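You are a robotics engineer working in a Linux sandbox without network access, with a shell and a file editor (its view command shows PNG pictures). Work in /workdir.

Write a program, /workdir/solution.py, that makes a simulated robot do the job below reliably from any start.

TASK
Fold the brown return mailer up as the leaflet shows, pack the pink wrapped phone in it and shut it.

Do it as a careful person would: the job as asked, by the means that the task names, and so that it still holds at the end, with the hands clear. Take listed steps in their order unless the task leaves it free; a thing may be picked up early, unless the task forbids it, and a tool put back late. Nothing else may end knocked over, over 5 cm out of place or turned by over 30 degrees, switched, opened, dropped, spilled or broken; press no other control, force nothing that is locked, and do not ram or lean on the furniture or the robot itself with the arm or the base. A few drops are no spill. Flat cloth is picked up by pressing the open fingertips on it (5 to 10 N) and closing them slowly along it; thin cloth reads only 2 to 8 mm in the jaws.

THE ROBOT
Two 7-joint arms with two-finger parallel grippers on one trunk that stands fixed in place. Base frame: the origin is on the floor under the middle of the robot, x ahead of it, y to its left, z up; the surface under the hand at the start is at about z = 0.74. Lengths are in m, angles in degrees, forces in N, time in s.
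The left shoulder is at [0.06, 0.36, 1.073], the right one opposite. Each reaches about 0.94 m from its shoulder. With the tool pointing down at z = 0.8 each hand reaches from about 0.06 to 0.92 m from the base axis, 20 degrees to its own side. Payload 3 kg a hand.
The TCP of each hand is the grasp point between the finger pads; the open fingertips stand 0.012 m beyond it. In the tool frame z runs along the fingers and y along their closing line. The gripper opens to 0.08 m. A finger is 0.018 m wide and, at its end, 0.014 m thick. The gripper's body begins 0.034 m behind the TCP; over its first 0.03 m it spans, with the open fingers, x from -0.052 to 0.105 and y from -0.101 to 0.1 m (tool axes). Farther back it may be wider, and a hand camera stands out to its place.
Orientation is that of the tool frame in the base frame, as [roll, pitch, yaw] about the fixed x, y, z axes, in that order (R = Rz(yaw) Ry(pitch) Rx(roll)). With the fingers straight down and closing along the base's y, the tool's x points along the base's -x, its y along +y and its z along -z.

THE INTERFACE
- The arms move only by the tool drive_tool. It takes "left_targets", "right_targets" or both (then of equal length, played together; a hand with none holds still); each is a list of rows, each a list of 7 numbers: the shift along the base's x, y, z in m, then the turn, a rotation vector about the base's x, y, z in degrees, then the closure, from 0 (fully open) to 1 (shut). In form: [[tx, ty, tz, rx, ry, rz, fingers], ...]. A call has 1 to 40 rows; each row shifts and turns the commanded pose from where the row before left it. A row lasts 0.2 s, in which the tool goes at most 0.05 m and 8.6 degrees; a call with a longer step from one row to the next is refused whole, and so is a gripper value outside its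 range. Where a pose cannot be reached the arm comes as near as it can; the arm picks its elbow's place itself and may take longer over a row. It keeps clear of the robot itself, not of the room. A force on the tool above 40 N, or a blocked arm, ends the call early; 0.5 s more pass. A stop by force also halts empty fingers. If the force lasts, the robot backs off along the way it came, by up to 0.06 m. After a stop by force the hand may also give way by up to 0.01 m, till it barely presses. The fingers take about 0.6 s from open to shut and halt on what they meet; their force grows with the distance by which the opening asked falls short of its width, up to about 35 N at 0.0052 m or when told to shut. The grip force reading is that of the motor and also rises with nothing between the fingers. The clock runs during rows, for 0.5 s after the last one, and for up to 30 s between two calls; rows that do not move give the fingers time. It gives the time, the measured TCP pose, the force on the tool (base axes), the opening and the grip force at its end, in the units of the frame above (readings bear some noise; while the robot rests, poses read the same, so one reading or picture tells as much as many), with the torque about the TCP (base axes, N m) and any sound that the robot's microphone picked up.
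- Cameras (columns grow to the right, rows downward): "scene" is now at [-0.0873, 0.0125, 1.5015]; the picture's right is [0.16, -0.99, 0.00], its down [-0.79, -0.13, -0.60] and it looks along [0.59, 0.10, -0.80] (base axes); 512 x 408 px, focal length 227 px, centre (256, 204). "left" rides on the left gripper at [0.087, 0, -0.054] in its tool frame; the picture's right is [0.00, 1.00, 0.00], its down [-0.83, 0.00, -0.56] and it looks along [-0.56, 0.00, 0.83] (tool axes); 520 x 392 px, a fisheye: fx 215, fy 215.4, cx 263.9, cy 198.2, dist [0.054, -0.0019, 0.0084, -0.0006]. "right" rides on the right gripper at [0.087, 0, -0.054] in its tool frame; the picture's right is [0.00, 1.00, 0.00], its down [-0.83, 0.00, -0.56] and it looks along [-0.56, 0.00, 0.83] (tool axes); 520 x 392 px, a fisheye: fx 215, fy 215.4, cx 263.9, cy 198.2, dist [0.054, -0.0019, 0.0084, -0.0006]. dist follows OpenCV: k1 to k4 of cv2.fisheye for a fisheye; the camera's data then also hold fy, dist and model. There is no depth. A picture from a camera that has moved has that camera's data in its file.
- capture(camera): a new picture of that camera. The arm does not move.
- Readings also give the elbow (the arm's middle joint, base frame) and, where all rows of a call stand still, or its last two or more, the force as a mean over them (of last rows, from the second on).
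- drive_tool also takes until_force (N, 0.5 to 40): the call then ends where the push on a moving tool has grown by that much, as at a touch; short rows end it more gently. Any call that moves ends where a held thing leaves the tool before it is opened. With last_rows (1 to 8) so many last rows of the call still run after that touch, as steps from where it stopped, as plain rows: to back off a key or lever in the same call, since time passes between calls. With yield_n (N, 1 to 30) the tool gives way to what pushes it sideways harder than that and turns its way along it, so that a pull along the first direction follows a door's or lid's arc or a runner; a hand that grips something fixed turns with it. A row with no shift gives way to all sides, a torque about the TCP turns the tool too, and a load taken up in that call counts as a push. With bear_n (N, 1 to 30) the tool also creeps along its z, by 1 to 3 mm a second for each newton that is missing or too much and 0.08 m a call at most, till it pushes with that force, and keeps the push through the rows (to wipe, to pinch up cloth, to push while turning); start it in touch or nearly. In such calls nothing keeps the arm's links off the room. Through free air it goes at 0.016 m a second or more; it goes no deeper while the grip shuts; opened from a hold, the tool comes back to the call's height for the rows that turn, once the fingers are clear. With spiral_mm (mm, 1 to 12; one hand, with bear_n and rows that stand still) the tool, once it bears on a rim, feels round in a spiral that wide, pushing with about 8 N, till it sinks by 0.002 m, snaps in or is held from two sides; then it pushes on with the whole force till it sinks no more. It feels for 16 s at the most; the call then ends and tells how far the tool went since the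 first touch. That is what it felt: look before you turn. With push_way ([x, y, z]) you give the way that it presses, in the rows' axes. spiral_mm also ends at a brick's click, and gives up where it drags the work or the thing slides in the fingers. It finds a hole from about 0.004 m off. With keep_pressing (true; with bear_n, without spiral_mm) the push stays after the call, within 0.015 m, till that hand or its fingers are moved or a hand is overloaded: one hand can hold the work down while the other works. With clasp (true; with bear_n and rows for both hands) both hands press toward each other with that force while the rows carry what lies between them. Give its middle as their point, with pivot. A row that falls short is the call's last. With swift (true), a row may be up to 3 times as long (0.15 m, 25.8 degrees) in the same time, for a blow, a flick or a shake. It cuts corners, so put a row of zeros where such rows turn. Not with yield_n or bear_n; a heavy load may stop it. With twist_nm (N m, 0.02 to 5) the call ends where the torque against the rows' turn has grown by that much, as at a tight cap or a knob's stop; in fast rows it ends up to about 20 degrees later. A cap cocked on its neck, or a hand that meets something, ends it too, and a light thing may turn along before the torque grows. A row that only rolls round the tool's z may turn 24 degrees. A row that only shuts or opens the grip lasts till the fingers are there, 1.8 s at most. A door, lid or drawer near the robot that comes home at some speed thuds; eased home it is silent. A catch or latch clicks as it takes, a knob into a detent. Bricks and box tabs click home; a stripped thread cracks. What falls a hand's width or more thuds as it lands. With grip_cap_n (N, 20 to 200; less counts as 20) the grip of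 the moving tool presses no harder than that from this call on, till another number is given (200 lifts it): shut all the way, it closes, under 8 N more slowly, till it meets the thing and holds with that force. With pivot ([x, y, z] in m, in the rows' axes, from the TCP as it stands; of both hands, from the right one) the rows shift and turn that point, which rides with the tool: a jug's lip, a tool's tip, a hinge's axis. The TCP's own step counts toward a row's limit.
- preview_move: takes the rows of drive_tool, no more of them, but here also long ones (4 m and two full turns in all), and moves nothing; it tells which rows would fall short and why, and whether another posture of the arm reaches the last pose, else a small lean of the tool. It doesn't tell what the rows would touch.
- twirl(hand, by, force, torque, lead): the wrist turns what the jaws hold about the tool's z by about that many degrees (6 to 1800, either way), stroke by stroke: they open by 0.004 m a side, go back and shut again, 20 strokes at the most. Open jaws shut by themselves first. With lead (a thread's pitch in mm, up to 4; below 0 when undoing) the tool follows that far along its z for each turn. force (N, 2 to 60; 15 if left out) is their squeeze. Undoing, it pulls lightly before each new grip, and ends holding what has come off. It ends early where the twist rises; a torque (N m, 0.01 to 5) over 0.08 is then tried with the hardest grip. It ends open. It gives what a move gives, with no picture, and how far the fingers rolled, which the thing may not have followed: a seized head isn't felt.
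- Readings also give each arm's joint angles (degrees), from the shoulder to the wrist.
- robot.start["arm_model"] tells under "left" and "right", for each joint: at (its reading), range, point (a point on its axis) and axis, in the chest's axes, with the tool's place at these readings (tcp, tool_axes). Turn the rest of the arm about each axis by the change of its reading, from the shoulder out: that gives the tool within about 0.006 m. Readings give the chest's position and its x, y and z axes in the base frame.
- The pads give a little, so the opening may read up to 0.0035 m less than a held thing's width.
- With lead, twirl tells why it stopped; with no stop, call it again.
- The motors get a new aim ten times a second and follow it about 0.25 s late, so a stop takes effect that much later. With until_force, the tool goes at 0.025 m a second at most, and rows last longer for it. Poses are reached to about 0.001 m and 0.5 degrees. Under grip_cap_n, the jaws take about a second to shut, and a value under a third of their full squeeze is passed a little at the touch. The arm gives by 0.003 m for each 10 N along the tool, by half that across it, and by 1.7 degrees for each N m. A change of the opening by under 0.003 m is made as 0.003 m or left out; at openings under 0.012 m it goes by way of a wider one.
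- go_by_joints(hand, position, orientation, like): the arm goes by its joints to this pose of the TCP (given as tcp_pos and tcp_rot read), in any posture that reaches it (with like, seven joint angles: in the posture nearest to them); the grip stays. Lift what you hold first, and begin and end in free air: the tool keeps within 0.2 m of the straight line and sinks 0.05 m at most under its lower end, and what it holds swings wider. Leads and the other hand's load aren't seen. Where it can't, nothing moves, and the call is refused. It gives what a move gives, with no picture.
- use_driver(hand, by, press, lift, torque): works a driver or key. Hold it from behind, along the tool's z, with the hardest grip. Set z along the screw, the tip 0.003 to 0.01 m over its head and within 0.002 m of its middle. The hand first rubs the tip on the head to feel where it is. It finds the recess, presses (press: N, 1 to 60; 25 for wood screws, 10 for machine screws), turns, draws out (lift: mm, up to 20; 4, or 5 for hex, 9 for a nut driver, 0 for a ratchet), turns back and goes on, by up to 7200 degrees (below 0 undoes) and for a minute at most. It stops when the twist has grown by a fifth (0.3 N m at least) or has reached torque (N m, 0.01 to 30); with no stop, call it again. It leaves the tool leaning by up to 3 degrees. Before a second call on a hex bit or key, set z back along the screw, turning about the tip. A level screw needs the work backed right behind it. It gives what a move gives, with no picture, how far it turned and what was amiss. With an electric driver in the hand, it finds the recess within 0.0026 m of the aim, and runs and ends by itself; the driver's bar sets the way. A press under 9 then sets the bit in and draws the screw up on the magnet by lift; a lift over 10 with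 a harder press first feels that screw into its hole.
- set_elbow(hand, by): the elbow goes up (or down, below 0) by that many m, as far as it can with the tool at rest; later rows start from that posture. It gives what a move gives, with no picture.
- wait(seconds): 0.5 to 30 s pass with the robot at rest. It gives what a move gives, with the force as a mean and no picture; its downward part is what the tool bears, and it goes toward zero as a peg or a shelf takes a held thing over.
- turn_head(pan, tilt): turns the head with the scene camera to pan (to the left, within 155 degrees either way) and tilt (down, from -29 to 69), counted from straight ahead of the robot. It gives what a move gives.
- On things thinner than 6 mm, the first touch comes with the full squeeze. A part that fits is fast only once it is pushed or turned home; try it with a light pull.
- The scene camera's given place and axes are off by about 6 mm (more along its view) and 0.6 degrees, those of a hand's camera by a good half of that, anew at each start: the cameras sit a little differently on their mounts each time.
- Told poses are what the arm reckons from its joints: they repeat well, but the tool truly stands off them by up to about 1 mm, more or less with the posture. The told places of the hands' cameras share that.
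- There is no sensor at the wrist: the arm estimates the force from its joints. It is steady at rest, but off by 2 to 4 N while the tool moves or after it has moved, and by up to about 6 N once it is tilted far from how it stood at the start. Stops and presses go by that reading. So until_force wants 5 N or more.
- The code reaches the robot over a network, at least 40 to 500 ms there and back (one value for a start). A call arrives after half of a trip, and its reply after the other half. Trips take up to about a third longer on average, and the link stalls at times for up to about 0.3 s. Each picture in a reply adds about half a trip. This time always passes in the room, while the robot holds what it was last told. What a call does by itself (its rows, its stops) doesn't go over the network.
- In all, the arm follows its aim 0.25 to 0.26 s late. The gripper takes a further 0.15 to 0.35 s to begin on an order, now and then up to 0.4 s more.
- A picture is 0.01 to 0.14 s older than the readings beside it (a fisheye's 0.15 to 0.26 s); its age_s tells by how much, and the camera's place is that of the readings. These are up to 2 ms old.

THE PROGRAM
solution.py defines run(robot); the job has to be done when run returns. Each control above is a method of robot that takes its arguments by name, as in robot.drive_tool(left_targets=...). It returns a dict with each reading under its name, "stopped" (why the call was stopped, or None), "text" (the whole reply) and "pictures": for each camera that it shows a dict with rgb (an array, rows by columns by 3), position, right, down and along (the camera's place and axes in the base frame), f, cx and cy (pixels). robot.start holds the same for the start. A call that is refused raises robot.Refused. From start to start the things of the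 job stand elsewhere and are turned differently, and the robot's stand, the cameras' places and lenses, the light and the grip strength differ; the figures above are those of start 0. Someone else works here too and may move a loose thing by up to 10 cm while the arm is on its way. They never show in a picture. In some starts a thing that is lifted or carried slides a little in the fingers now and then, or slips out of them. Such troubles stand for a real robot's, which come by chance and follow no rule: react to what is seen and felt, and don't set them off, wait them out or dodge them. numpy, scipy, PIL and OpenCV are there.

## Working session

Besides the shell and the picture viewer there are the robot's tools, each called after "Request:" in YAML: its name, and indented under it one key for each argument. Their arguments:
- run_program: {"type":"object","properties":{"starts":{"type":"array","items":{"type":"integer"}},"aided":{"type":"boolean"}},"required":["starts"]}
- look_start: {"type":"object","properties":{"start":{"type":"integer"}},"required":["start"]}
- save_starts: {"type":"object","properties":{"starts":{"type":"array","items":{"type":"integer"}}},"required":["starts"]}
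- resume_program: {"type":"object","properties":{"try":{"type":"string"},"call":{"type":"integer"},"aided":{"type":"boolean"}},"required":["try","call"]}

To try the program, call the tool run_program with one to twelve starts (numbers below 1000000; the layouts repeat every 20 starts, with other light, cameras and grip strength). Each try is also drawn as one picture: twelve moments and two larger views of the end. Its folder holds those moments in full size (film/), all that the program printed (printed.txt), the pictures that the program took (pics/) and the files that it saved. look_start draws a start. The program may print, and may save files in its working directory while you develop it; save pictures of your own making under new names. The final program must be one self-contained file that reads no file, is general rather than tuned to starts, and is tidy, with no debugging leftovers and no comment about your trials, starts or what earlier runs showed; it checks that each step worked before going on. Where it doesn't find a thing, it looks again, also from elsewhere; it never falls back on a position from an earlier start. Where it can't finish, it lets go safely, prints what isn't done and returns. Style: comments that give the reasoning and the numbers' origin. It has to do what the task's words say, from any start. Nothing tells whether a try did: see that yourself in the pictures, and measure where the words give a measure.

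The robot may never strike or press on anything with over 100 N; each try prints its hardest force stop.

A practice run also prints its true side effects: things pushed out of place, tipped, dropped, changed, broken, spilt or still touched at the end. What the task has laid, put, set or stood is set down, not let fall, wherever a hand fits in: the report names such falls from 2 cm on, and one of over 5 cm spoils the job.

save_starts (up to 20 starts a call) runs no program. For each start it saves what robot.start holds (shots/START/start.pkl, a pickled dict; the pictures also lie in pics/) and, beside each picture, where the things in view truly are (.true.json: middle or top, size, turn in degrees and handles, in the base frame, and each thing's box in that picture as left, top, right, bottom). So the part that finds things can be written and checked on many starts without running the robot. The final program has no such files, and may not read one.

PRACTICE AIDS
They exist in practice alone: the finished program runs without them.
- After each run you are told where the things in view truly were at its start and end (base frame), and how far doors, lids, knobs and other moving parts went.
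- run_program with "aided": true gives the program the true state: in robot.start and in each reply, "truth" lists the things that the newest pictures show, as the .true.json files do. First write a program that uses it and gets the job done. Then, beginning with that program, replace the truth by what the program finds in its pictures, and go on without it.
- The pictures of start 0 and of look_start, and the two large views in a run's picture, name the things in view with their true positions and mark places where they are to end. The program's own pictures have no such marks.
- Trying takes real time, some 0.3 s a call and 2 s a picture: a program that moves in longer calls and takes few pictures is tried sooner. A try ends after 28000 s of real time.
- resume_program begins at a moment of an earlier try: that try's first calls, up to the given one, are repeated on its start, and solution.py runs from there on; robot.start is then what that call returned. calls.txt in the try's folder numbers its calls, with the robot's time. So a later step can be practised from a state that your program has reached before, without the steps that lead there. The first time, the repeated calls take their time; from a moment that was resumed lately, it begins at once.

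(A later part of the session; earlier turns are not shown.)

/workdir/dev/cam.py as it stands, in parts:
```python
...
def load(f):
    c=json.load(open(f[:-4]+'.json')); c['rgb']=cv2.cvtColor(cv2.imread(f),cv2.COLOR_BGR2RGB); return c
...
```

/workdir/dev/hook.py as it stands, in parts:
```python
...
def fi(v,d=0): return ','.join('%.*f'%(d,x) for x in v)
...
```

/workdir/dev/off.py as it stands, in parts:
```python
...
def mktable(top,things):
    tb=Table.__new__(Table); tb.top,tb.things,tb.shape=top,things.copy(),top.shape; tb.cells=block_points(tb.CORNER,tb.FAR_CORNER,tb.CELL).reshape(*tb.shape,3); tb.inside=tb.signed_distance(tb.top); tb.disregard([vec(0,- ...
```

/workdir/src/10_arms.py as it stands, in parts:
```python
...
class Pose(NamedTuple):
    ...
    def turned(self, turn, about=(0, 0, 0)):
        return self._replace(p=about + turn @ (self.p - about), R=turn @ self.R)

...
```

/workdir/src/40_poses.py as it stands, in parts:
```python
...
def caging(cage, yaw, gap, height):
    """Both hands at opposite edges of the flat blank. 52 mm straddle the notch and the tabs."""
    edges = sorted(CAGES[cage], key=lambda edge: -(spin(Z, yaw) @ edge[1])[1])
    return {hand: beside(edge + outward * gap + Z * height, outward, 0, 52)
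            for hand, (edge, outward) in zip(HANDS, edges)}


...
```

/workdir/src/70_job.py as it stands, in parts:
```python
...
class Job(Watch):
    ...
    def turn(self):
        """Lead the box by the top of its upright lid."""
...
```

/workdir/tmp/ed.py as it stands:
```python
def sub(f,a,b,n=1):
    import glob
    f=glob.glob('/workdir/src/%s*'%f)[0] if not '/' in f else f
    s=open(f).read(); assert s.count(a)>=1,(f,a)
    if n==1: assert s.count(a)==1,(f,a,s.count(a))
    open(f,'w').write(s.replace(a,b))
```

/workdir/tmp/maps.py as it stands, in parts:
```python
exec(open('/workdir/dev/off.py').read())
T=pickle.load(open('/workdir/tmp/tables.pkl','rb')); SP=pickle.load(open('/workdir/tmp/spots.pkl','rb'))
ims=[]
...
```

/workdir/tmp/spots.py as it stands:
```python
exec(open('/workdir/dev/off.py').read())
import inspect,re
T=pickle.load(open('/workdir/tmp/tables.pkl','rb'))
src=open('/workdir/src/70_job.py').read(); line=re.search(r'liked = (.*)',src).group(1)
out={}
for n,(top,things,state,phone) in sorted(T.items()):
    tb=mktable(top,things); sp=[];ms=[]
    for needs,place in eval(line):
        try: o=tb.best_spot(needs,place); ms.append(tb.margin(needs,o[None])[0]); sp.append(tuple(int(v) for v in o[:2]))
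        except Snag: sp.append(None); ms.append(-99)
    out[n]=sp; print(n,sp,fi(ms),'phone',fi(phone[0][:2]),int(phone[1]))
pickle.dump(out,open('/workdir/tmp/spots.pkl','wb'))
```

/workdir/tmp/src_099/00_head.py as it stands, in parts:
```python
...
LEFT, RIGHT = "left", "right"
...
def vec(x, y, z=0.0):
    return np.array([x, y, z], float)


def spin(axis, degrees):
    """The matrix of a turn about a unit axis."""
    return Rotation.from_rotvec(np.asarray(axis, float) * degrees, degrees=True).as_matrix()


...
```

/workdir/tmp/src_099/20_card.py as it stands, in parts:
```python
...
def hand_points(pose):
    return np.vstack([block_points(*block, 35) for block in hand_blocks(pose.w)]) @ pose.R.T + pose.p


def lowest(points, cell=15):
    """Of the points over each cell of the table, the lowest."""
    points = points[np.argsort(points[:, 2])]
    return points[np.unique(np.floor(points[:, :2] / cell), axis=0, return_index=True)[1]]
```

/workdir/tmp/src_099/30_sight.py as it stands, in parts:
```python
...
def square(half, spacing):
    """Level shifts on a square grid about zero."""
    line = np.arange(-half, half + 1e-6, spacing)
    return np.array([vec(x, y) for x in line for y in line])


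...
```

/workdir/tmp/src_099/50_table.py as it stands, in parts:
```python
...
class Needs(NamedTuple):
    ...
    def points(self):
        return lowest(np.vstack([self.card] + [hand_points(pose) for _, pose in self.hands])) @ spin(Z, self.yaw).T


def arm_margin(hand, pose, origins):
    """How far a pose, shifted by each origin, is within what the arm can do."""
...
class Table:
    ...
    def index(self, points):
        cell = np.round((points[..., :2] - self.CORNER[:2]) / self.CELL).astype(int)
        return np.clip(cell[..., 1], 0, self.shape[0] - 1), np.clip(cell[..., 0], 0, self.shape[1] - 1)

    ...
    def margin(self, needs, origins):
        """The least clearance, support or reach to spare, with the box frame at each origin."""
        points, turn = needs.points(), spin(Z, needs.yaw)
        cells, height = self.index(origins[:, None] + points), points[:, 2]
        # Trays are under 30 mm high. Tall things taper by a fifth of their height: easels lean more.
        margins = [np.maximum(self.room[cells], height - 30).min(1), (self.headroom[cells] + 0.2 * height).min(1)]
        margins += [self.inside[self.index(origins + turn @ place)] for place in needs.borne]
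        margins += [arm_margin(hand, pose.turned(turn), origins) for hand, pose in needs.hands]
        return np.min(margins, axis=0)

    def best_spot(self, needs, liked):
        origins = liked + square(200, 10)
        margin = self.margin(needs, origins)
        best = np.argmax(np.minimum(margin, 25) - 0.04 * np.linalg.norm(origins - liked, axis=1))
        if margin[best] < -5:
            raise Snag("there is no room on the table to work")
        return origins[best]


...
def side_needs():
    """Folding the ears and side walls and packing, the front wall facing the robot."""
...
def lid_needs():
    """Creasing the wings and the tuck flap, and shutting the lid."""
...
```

View /workdir/tmp/m.png

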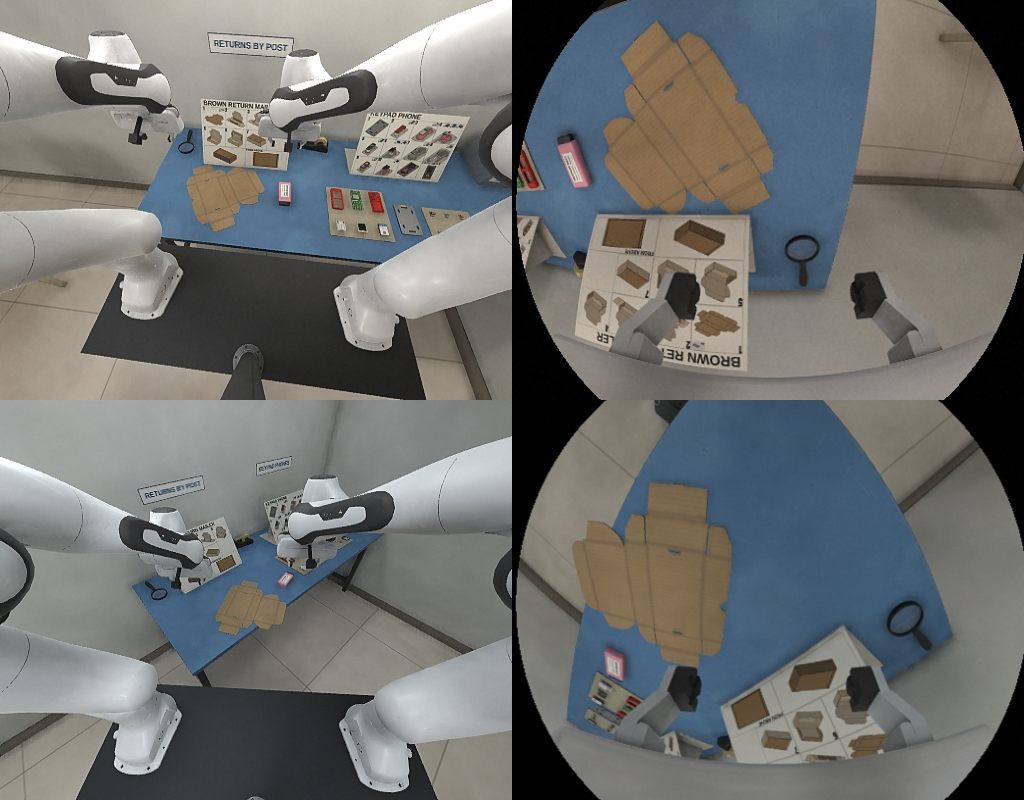

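```bash
cd /workdir && export OMP_NUM_THREADS=1 && cat > tmp/c14.py <<'E'
exec(open('/workdir/dev/off.py').read())
T=pickle.load(open('/workdir/tmp/tables.pkl','rb'))
for n in (0,3,8,10,13,14,19):
    top,things,state,phone=T[n]; tb=mktable(top,things); o=vec(state['x'],state['y']); yaw=state['yaw']; out=[]
    for cage in 0,1:
        poses=caging(cage,yaw,8,1); s='c%d dir%.0f'%(cage,np.degrees(np.arccos(abs((spin(Z,yaw)@poses[LEFT].R[:,0])[1]))))
        for h,p in poses.items():
            p=p.turned(spin(Z,yaw)); P=lowest(hand_points(p))+o; m=tb.headroom[tb.index(P)]+.2*P[:,2]; k=m.argmin()
            s+=' | %s at %s arm %.0f leaf %.0f(z%.0f) tray %.0f'%(h[0],fi((p.p+o)[:2]),arm_margin(h,p,o[None])[0],m[k],P[k,2],np.maximum(tb.room[tb.index(P)],P[:,2]-30).min())
        print(n,s)
E
python3 tmp/c14.py; python3 - <<'E'
import json,glob
d=json.load(open(glob.glob('/workdir/shots/14/pics/*scene*.true.json')[0])); d=d if isinstance(d,list) else [v for v in d.values() if isinstance(v,list)][0]
print([t['name'] for t in d if 'mailer ' not in t['name']])
for t in d:
    if 'leaf' in t['name']: print(t)
E
```

```text
0 c0 dir48 | l at 324,347 arm -6 leaf 346(z57) tray 335 | r at 595,103 arm 71 leaf 41(z57) tray 30
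0 c1 dir42 | l at 647,329 arm 188 leaf 1(z57) tray 17 | r at 375,27 arm 160 leaf 251(z57) tray 155
3 c0 dir39 | l at 628,337 arm 207 leaf 46(z57) tray 35 | r at 398,54 arm 183 leaf 234(z47) tray 146
3 c1 dir51 | l at 311,269 arm -4 leaf 372(z57) tray 361 | r at 627,13 arm 99 leaf 21(z57) tray 18
8 c0 dir54 | l at 653,323 arm 181 leaf -19(z57) tray 16 | r at 358,109 arm 143 leaf 283(z57) tray 245
8 c1 dir36 | l at 329,340 arm -1 leaf 295(z47) tray 286 | r at 569,10 arm 147 leaf 62(z47) tray 52
10 c0 dir21 | l at 315,327 arm -12 leaf 240(z47) tray 229 | r at 445,-14 arm 229 leaf 109(z47) tray 100
10 c1 dir69 | l at 595,164 arm 205 leaf -49(z57) tray 17 | r at 215,18 arm 0 leaf 389(z47) tray 225
13 c0 dir57 | l at 716,379 arm 121 leaf -16(z47) tray 10 | r at 410,181 arm 133 leaf 240(z57) tray 229
13 c1 dir33 | l at 393,413 arm 59 leaf 300(z47) tray 291 | r at 615,71 arm 75 leaf 6(z57) tray 17
14 c0 dir29 | l at 367,344 arm 32 leaf 161(z57) tray 80 | r at 544,25 arm 157 leaf -19(z57) tray 17
14 c1 dir61 | l at 600,345 arm 234 leaf -44(z57) tray -11 | r at 244,147 arm 29 leaf 308(z57) tray 185
19 c0 dir77 | l at 604,141 arm 189 leaf -64(z57) tray 5 | r at 248,59 arm 33 leaf 322(z57) tray 222
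19 c1 dir13 | l at 312,282 arm -6 leaf 243(z57) tray 85 | r at 404,-114 arm 138 leaf 139(z47) tray 40
['brown return mailer', 'pink wrapped phone', 'leaflet']
{'name': 'leaflet', 'centre': [0.706, 0.124, 0.873], 'size': [0.42, 0.193, 0.265], 'yaw': -89.0, 'tilt': 0, 'foot_top_z': [0.74, 1.005], 'box': [201, 101, 289, 174]}
```

```bash
cd /workdir && export OMP_NUM_THREADS=1 && python3 - <<'E'
exec(open('tmp/ed.py').read())
sub('50',"# Trays are under 30 mm high. Tall things taper by a fifth of their height: easels lean more.","# Trays are under 30 mm high. Easels lean back by over 0.3 of their height.")
sub('50',"+ 0.2 * height","+ 0.3 * height")
sub('50',"np.minimum(margin, 25) - 0.04","np.minimum(margin, 18) - 0.04")
E
python3 tmp/spots.py; cat > tmp/c18.py <<'E'
exec(open('/workdir/dev/off.py').read())
T=pickle.load(open('/workdir/tmp/tables.pkl','rb'))
for n in (18,15,14):
    top,things,state,phone=T[n]; tb=mktable(top,things)
    for nd in side_needs(),lid_needs():
      for dy in(-30,-15,0,15,30):
        N=nd._replace(yaw=-90+dy); O=vec(450,100)+square(200,10); m=tb.margin(N,O); k=m.argmax(); o=O[k:k+1]; turn=spin(Z,N.yaw)
        print(n,len(nd.hands),dy,fi(O[k,:2]),'%.0f'%m[k],'things %.0f'%tb.margin(N._replace(borne=[],hands=[],card=N.points()@turn),o)[0],'borne',fi([tb.inside[tb.index(o+turn@p)][0] for p in N.borne]),'arms',fi([arm_margin(h,p.turned(turn),o)[0] for h,p in N.hands]))
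E
python3 tmp/c18.py
```

```text
0 [(460, 110), (485, 140), (430, 90)] 20,18,45 phone 455,-95 -7
1 [(460, 110), (465, 60), (430, 90)] 20,45,49 phone 529,-228 158
2 [(410, 110), (405, 100), (370, 120)] 20,25,18 phone 456,-101 1
3 [(460, 110), (465, 190), (430, 100)] 25,25,25 phone 502,-94 8
4 [(460, 110), (475, 140), (430, 90)] 25,21,45 phone 482,-133 158
5 [(450, 110), (455, 80), (420, 90)] 22,18,20 phone 368,-133 164
6 [(450, 110), (465, 150), (430, 90)] 50,20,25 phone 407,-130 29
7 [(450, 110), (445, 140), (410, 90)] 20,18,19 phone 508,-70 84
8 [(460, 110), (465, 130), (430, 90)] 25,20,55 phone 614,-53 10
9 [(450, 110), (465, 90), (430, 90)] 65,25,40 phone 456,-147 -18
10 [(430, 110), (435, 60), (390, 90)] 25,20,25 phone 396,-156 -97
11 [(450, 110), (465, 60), (430, 90)] 55,35,30 phone 513,-213 150
12 [(470, 110), (465, 60), (430, 90)] 25,40,65 phone 404,-122 -21
13 [(460, 110), (475, 90), (430, 90)] 25,18,47 phone 400,-144 35
14 [(400, 110), (405, 90), (370, 90)] 25,20,19 phone 460,-82 -178
15 [(490, 150), (525, 120), (460, 140)] 21,18,14 phone 818,-62 150
16 [(450, 110), (465, 130), (430, 90)] 60,20,55 phone 369,44 97
17 [(450, 110), (465, 90), (430, 90)] 30,25,58 phone 539,-114 156
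18 [(520, 180), (455, 260), None] 21,18,-99 phone 801,-131 -29
19 [(420, 110), (415, 110), (370, 90)] 18,22,25 phone 436,-154 120
18 13 -30 420,280 -5 things -5 borne 49,163,-5,28 arms 45,78,200,136,90,116,108,234,120,147,236,140,129
18 13 -15 420,290 5 things 5 borne 11,113,7,67 arms 37,128,236,182,145,94,70,198,168,111,187,134,138
18 13 0 450,260 21 things 22 borne 28,113,21,106 arms 47,207,182,206,229,96,54,142,218,90,141,136,182
18 13 15 480,240 47 things 57 borne 49,110,53,156 arms 47,207,93,169,184,101,49,85,212,72,93,118,175
18 13 30 520,110 21 things 82 borne 106,198,21,134 arms 121,148,23,171,137,149,99,29,133,81,43,154,200
18 6 -30 390,270 25 things 30 borne 32,166,25,60 arms 31,233,172,135,173,25
18 6 -15 460,190 4 things 12 borne 124,244,7,78 arms 123,147,194,157,70,4
18 6 0 410,220 -11 things 68 borne 57,156,-11,92 arms 69,213,237,222,133,-11
18 6 15 430,180 -14 things 86 borne 85,170,-14,110 arms 93,205,165,143,124,-13
18 6 30 510,90 -9 things 100 borne 46,180,-7,131 arms 142,138,32,105,62,-9
15 13 -30 410,270 25 things 25 borne 25,138,25,57 arms 59,68,190,126,80,107,97,239,133,136,223,151,119
15 13 -15 450,250 35 things 35 borne 35,138,42,103 arms 56,158,242,212,175,120,91,206,157,131,200,152,168
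15 13 0 480,220 53 things 55 borne 53,138,57,141 arms 63,205,178,215,228,125,79,150,208,112,154,149,204
15 13 15 510,180 74 things 80 borne 88,148,74,177 arms 76,210,92,184,189,136,82,89,214,96,103,140,197
15 13 30 520,70 34 things 89 borne 120,202,35,148 arms 148,159,34,189,149,165,117,34,132,93,47,177,221
15 6 -30 420,220 43 things 53 borne 64,198,49,88 arms 74,196,147,122,124,43
15 6 -15 440,180 25 things 62 borne 92,212,28,99 arms 103,162,173,178,84,25
15 6 0 450,150 14 things 77 borne 107,209,14,113 arms 109,155,241,231,74,14
15 6 15 450,130 11 things 132 borne 103,194,11,131 arms 113,173,164,142,92,11
15 6 30 490,80 12 things 116 borne 67,202,18,152 arms 122,155,53,86,79,12
14 13 -30 380,300 35 things 35 borne 108,170,60,160 arms 46,38,160,96,50,81,76,224,150,115,206,121,89
14 13 -15 390,280 40 things 40 borne 125,160,100,215 arms 59,98,218,152,115,66,41,168,199,82,157,156,108
14 13 0 390,90 25 things 25 borne 140,260,140,260 arms 175,72,181,121,89,80,27,38,163,41,48,182,122
14 13 15 420,60 1 things 7 borne 130,245,215,330 arms 205,153,208,164,169,101,52,1,113,39,14,203,148
14 13 30 420,-50 5 things 5 borne 100,200,260,350 arms 186,212,148,163,214,161,124,13,78,80,11,167,127
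14 6 -30 360,270 36 things 41 borne 145,255,50,170 arms 36,203,153,163,199,44
14 6 -15 370,210 33 things 34 borne 125,260,75,210 arms 33,220,140,233,160,50
14 6 0 370,170 21 things 21 borne 100,237,100,240 arms 29,222,181,166,156,52
14 6 15 360,0 23 things 26 borne 65,200,120,255 arms 23,203,210,45,127,166
14 6 30 330,210 5 things 15 borne 20,135,120,240 arms 6,149,150,10,228,5
```

```bash
cd /workdir; wc -l src/*.py; cat src/00_head.py src/10_arms.py
```

```text
   59 src/00_head.py
  230 src/10_arms.py
  157 src/20_card.py
  300 src/30_sight.py
  196 src/40_poses.py
  195 src/50_table.py
  216 src/60_watch.py
  464 src/70_job.py
    9 src/90_run.py
 1826 total
"""Fold the return mailer as its leaflet shows, pack the phone in it and shut it.

Order of work: slide the flat blank to a free spot, raise the front and back walls, turn the
blank to face the robot, fold the four ears in, roll both side walls over into their slots, lay
the phone in, crease the lid's wings and tuck flap, and shut the lid.

Lengths are in mm, angles in degrees, forces in N. Most poses are given in the box frame: its
origin lies on the table under the middle of the base panel, x runs along the long side, y toward
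the lid, z up. Side +1 is the end at +x, side -1 the other.
"""
from itertools import zip_longest
from typing import NamedTuple

import cv2
import numpy as np
from scipy import ndimage
from scipy.optimize import least_squares
from scipy.spatial.transform import Rotation

LEFT, RIGHT = "left", "right"
HANDS = (LEFT, RIGHT)
OUTWARD = {LEFT: 1, RIGHT: -1}  # the sign of the base's y on each hand's own side
X, Y, Z = np.eye(3)


class Snag(Exception):
    """A step did not go as it should."""


class OutOfReach(Snag):
    """An arm came only near a pose."""


def sin(degrees):
    return np.sin(np.radians(degrees))


def cos(degrees):
    return np.cos(np.radians(degrees))


def wrap(degrees):
    return (degrees + 180) % 360 - 180


def vec(x, y, z=0.0):
    return np.array([x, y, z], float)


def spin(axis, degrees):
    """The matrix of a turn about a unit axis."""
    return Rotation.from_rotvec(np.asarray(axis, float) * degrees, degrees=True).as_matrix()


def steps(first, last, most):
    """Even values from just after first up to last, no more than most apart."""
    return np.linspace(first, last, max(1, int(np.ceil(abs(last - first) / most))) + 1)[1:]


# ---------------------------------------------------------------------------------------------
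# The arms
# ---------------------------------------------------------------------------------------------

TIP = 12.4  # the fingertips stand this far beyond the TCP
HALF_FINGER = 9.0  # half of a finger's width, along the tool's x
FINGER = 14.0  # a finger's thickness, along the closing line
PAD_GIVE = 0.3  # by how much fingertips and card yield to a light touch
OPEN = 80.0
FAST = 45.0  # mm a row; the robot allows 50
TURN = 8.0  # degrees a row; the robot allows 8.6
SHOULDERS = {hand: vec(60, 360 * OUTWARD[hand], 333) for hand in HANDS}  # z over the table
# How far the elbows swing outward about the line from shoulder to wrist. Each wrist bulges 125 mm
# toward the other arm, and this turns the bulge away.
ELBOWS = {LEFT: 42, RIGHT: 35}


class Pose(NamedTuple):
    """Where a hand is to be, how wide its jaws are (None: as before) and how fast it goes there."""

    p: np.ndarray
    R: np.ndarray
    w: float = None
    speed: float = FAST

    def moved(self, shift):
        return self._replace(p=self.p + shift)

    def at_least(self, height):
        return self.moved(Z * max(height - self.p[2], 0))

    def backed(self, distance):
        """Drawn back along the fingers."""
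        return self.moved(-distance * self.R[:, 2])

    def turned(self, turn, about=(0, 0, 0)):
        return self._replace(p=about + turn @ (self.p - about), R=turn @ self.R)

    def halfway_to(self, other):
        turn = Rotation.from_matrix(other.R @ self.R.T).as_rotvec()
        return other._replace(p=(self.p + other.p) / 2, R=Rotation.from_rotvec(turn / 2).as_matrix() @ self.R)

    def away_from(self, other):
        """A degree counts as 2 mm."""
        return max(np.linalg.norm(self.p - other.p), 2 * np.degrees(Rotation.from_matrix(self.R @ other.R.T).magnitude()))

    def jaws(self, width):
        return self._replace(w=width)

    def slow(self, speed):
        return self._replace(speed=speed)


class Leg(NamedTuple):
    step: np.ndarray
    count: int
    end: Pose


def leaning(toward, degrees, camera):
    """A hand whose wrist leans that far toward a level direction, its camera on the given side."""
    z = -Z * cos(degrees) - np.asarray(toward) * sin(degrees)
    x = camera - z * (camera @ z)
    x = x / np.linalg.norm(x)
    return np.column_stack([x, np.cross(z, x), z])


def upright(camera):
    return leaning(X, 0, camera)


def touching(point, R, width, corner=0.0):
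    """The pose whose fingertips are at point; corner picks their edge along the tool's x."""
    return Pose(point - R @ (corner, 0, TIP), R, width)


def descent(pose, height=22):
    """Down to a pose on the table or the card: the last 7 mm slowly, as the arm lags its aim."""
    return [pose.moved(Z * height).slow(25), pose.moved(Z * 7).slow(8), pose.slow(2)]


class Arms:
    """Moves the hands through poses that are given in the current frame."""

    def __init__(self, robot):
        self.robot = robot
        self.reply = robot.start
        self.clicks = 0
        self.table = {hand: 740.0 for hand in HANDS}  # as each arm reckons it; set by touch
        self.set_frame(0, 0, 0)
        self.aim = {}
        for hand in HANDS:
            self.aim[hand] = self.reading(hand)

    def set_frame(self, x, y, yaw):
        self.origin, self.axes = vec(x, y), spin(Z, yaw)

    def to_base(self, hand, pose):
        return pose.turned(self.axes).moved(self.origin + Z * self.table[hand])

    def to_frame(self, hand, pose):
        return pose.moved(-self.origin - Z * self.table[hand]).turned(self.axes.T)

    def reading(self, hand):
        R = Rotation.from_euler("xyz", self.reply[hand + "_tcp_rot"], degrees=True).as_matrix()
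        return Pose(np.multiply(self.reply[hand + "_tcp_pos"], 1000), R, self.width(hand))

    def aimed(self, hand):
        return self.to_frame(hand, self.aim[hand]).slow(FAST)

    def actual(self, hand):
        return self.to_frame(hand, self.reading(hand))

    def width(self, hand):
        return 1000 * self.reply[hand + "_gripper_width"]

    def force(self, hand):
        return self.axes.T @ self.reply[hand + "_ft_force"]

    def resync(self, hand):
        """Rows are relative to the robot's own aim, which a stop sets back to where the hand is."""
        self.aim[hand] = self.reading(hand).jaws(self.aim[hand].w)

    def legs(self, hand, way):
        """For each pose of a way: the step to it as a row would give it, and the rows that it takes."""
        legs, last = [], self.aim[hand]
        for pose in way:
            pose = self.to_base(hand, pose.jaws(last.w) if pose.w is None else pose)
            shift = pose.p - last.p
            turn = Rotation.from_matrix(pose.R @ last.R.T).as_rotvec(degrees=True)
            count = max(np.linalg.norm(shift) / pose.speed, np.linalg.norm(turn) / TURN)
            legs.append(Leg(np.r_[shift / 1000, turn], max(1, int(np.ceil(count - 1e-6))), pose))
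            last = pose
        return legs

    def move(self, ways, still=0):
        """Play a list of poses for each hand named, pose for pose in step; then stand still."""
        legs = {hand: self.legs(hand, way) for hand, way in ways.items()}
        counts = [max(leg.count for leg in pair if leg) for pair in zip_longest(*legs.values())]
        rows = {}
        for hand, own in legs.items():
            rows[hand] = [[*(leg.step / count).tolist(), float(np.clip(1 - leg.end.w / OPEN, 0, 1))]
                          for leg, count in zip(own, counts) for _ in range(count)]
            rows[hand] += [[0.0] * 6 + rows[hand][-1][6:]] * (sum(counts) + still - len(rows[hand]))
        ends = {hand: own[-1].end for hand, own in legs.items()}
        for first in range(0, sum(counts) + still, 40):
            self.take(self.robot.drive_tool(
                **{hand + "_targets": own[first:first + 40] for hand, own in rows.items()}))
            if self.reply["stopped"] or "out of reach" in self.reply["text"]:
                return self.cut_short(ways, ends, still)
        self.aim.update(ends)

    def cut_short(self, ways, ends, still):
        for hand in ways:
            self.aim[hand] = self.reading(hand).jaws(ends[hand].w)
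        why = self.reply["stopped"]
        if not why:
            raise OutOfReach("a pose is out of reach")
        # Card that gives way between closing jaws is reported as lost, though nothing was held.
        if "left the tool" not in why or max(np.linalg.norm(ends[hand].p - self.aim[hand].p) for hand in ways) > 15:
            raise Snag(why)
        self.move({hand: [way[-1].slow(5)] for hand, way in ways.items()}, still)

    def reach(self, ways):
        """A move that ends in free air, where the hands have to arrive within 2.5 mm."""
        for _ in range(3):
            try:
                self.move(ways, still=2)
            except OutOfReach:
                ways = {hand: way[-2:] for hand, way in ways.items()}
                continue
            ways = {hand: way[-1:] for hand, way in ways.items() if self.reading(hand).away_from(self.aim[hand]) > 2.5}
            if not ways:
                return
            for hand in ways:
                self.resync(hand)
        raise Snag("a hand cannot reach its place")

    def take(self, reply):
        self.reply = reply
        self.clicks += "click" in reply["text"]

    def go(self, hand, way, still=0):
        self.move({hand: way}, still)

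    def grip(self, hand, width):
        """Two more rows pass, since the jaws begin up to 0.4 s late."""
        self.go(hand, [self.aimed(hand).jaws(width)], still=2)

    def wait(self, seconds):
        self.take(self.robot.wait(seconds=seconds))

    def model(self, hand, angles):
        """By the robot's model of an arm: the tool's pose as mm, and the elbow's swing."""
        model = self.robot.start["arm_model"][hand]
        joints, tool = np.array(model["point"]), Pose(np.array(model["tcp"]), np.transpose(model["tool_axes"]))
        for index in reversed(range(len(joints))):
            turn, about = spin(model["axis"][index], angles[index] - model["at"][index]), joints[index].copy()
            tool, joints[index:] = tool.turned(turn, about), about + (joints[index:] - about) @ turn.T
        elbow, wrist = joints[3] - joints[0], joints[4] - joints[0]
        aside = np.cross(Z, wrist)
        above = np.cross(wrist, aside) / np.linalg.norm(wrist)
        swing = OUTWARD[hand] * np.degrees(np.arctan2(elbow @ aside, elbow @ above))
        return np.r_[1000 * tool.p, 200 * tool.R.ravel()], swing

    def swing_elbow(self, hand, swing, slack):
        """With the hand in free air; in steps of 18 degrees, which keep it within 20 mm of its place."""
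        angles = np.array(self.reply[hand + "_joint angles"])
        limits = np.transpose(self.robot.start["arm_model"][hand]["range"]) + [[3], [-3]]
        tool, now = self.model(hand, angles)
        # From an upper arm that leans back, the shoulder rolls over, and the elbow then cannot
        # swing in again. Only the right arm ever has to.
        if abs(now - swing) < slack or (hand == RIGHT and angles[1] < 0):
            return
        for goal in steps(now, swing, 18):
            def error(trial):
                there, swung = self.model(hand, trial)
                return np.r_[there - tool, 0.1 * (swung - goal)]  # the swing yields at a joint's end

            like = least_squares(error, np.clip(angles, *limits), bounds=limits, max_nfev=60).x
            if np.abs(like - angles).max() < 4:
                break
            try:
                self.take(self.robot.go_by_joints(hand=hand, position=self.reply[hand + "_tcp_pos"],
                                                  orientation=self.reply[hand + "_tcp_rot"], like=like.tolist()))
            except self.robot.Refused:
                break
            self.resync(hand)
            angles = like
```

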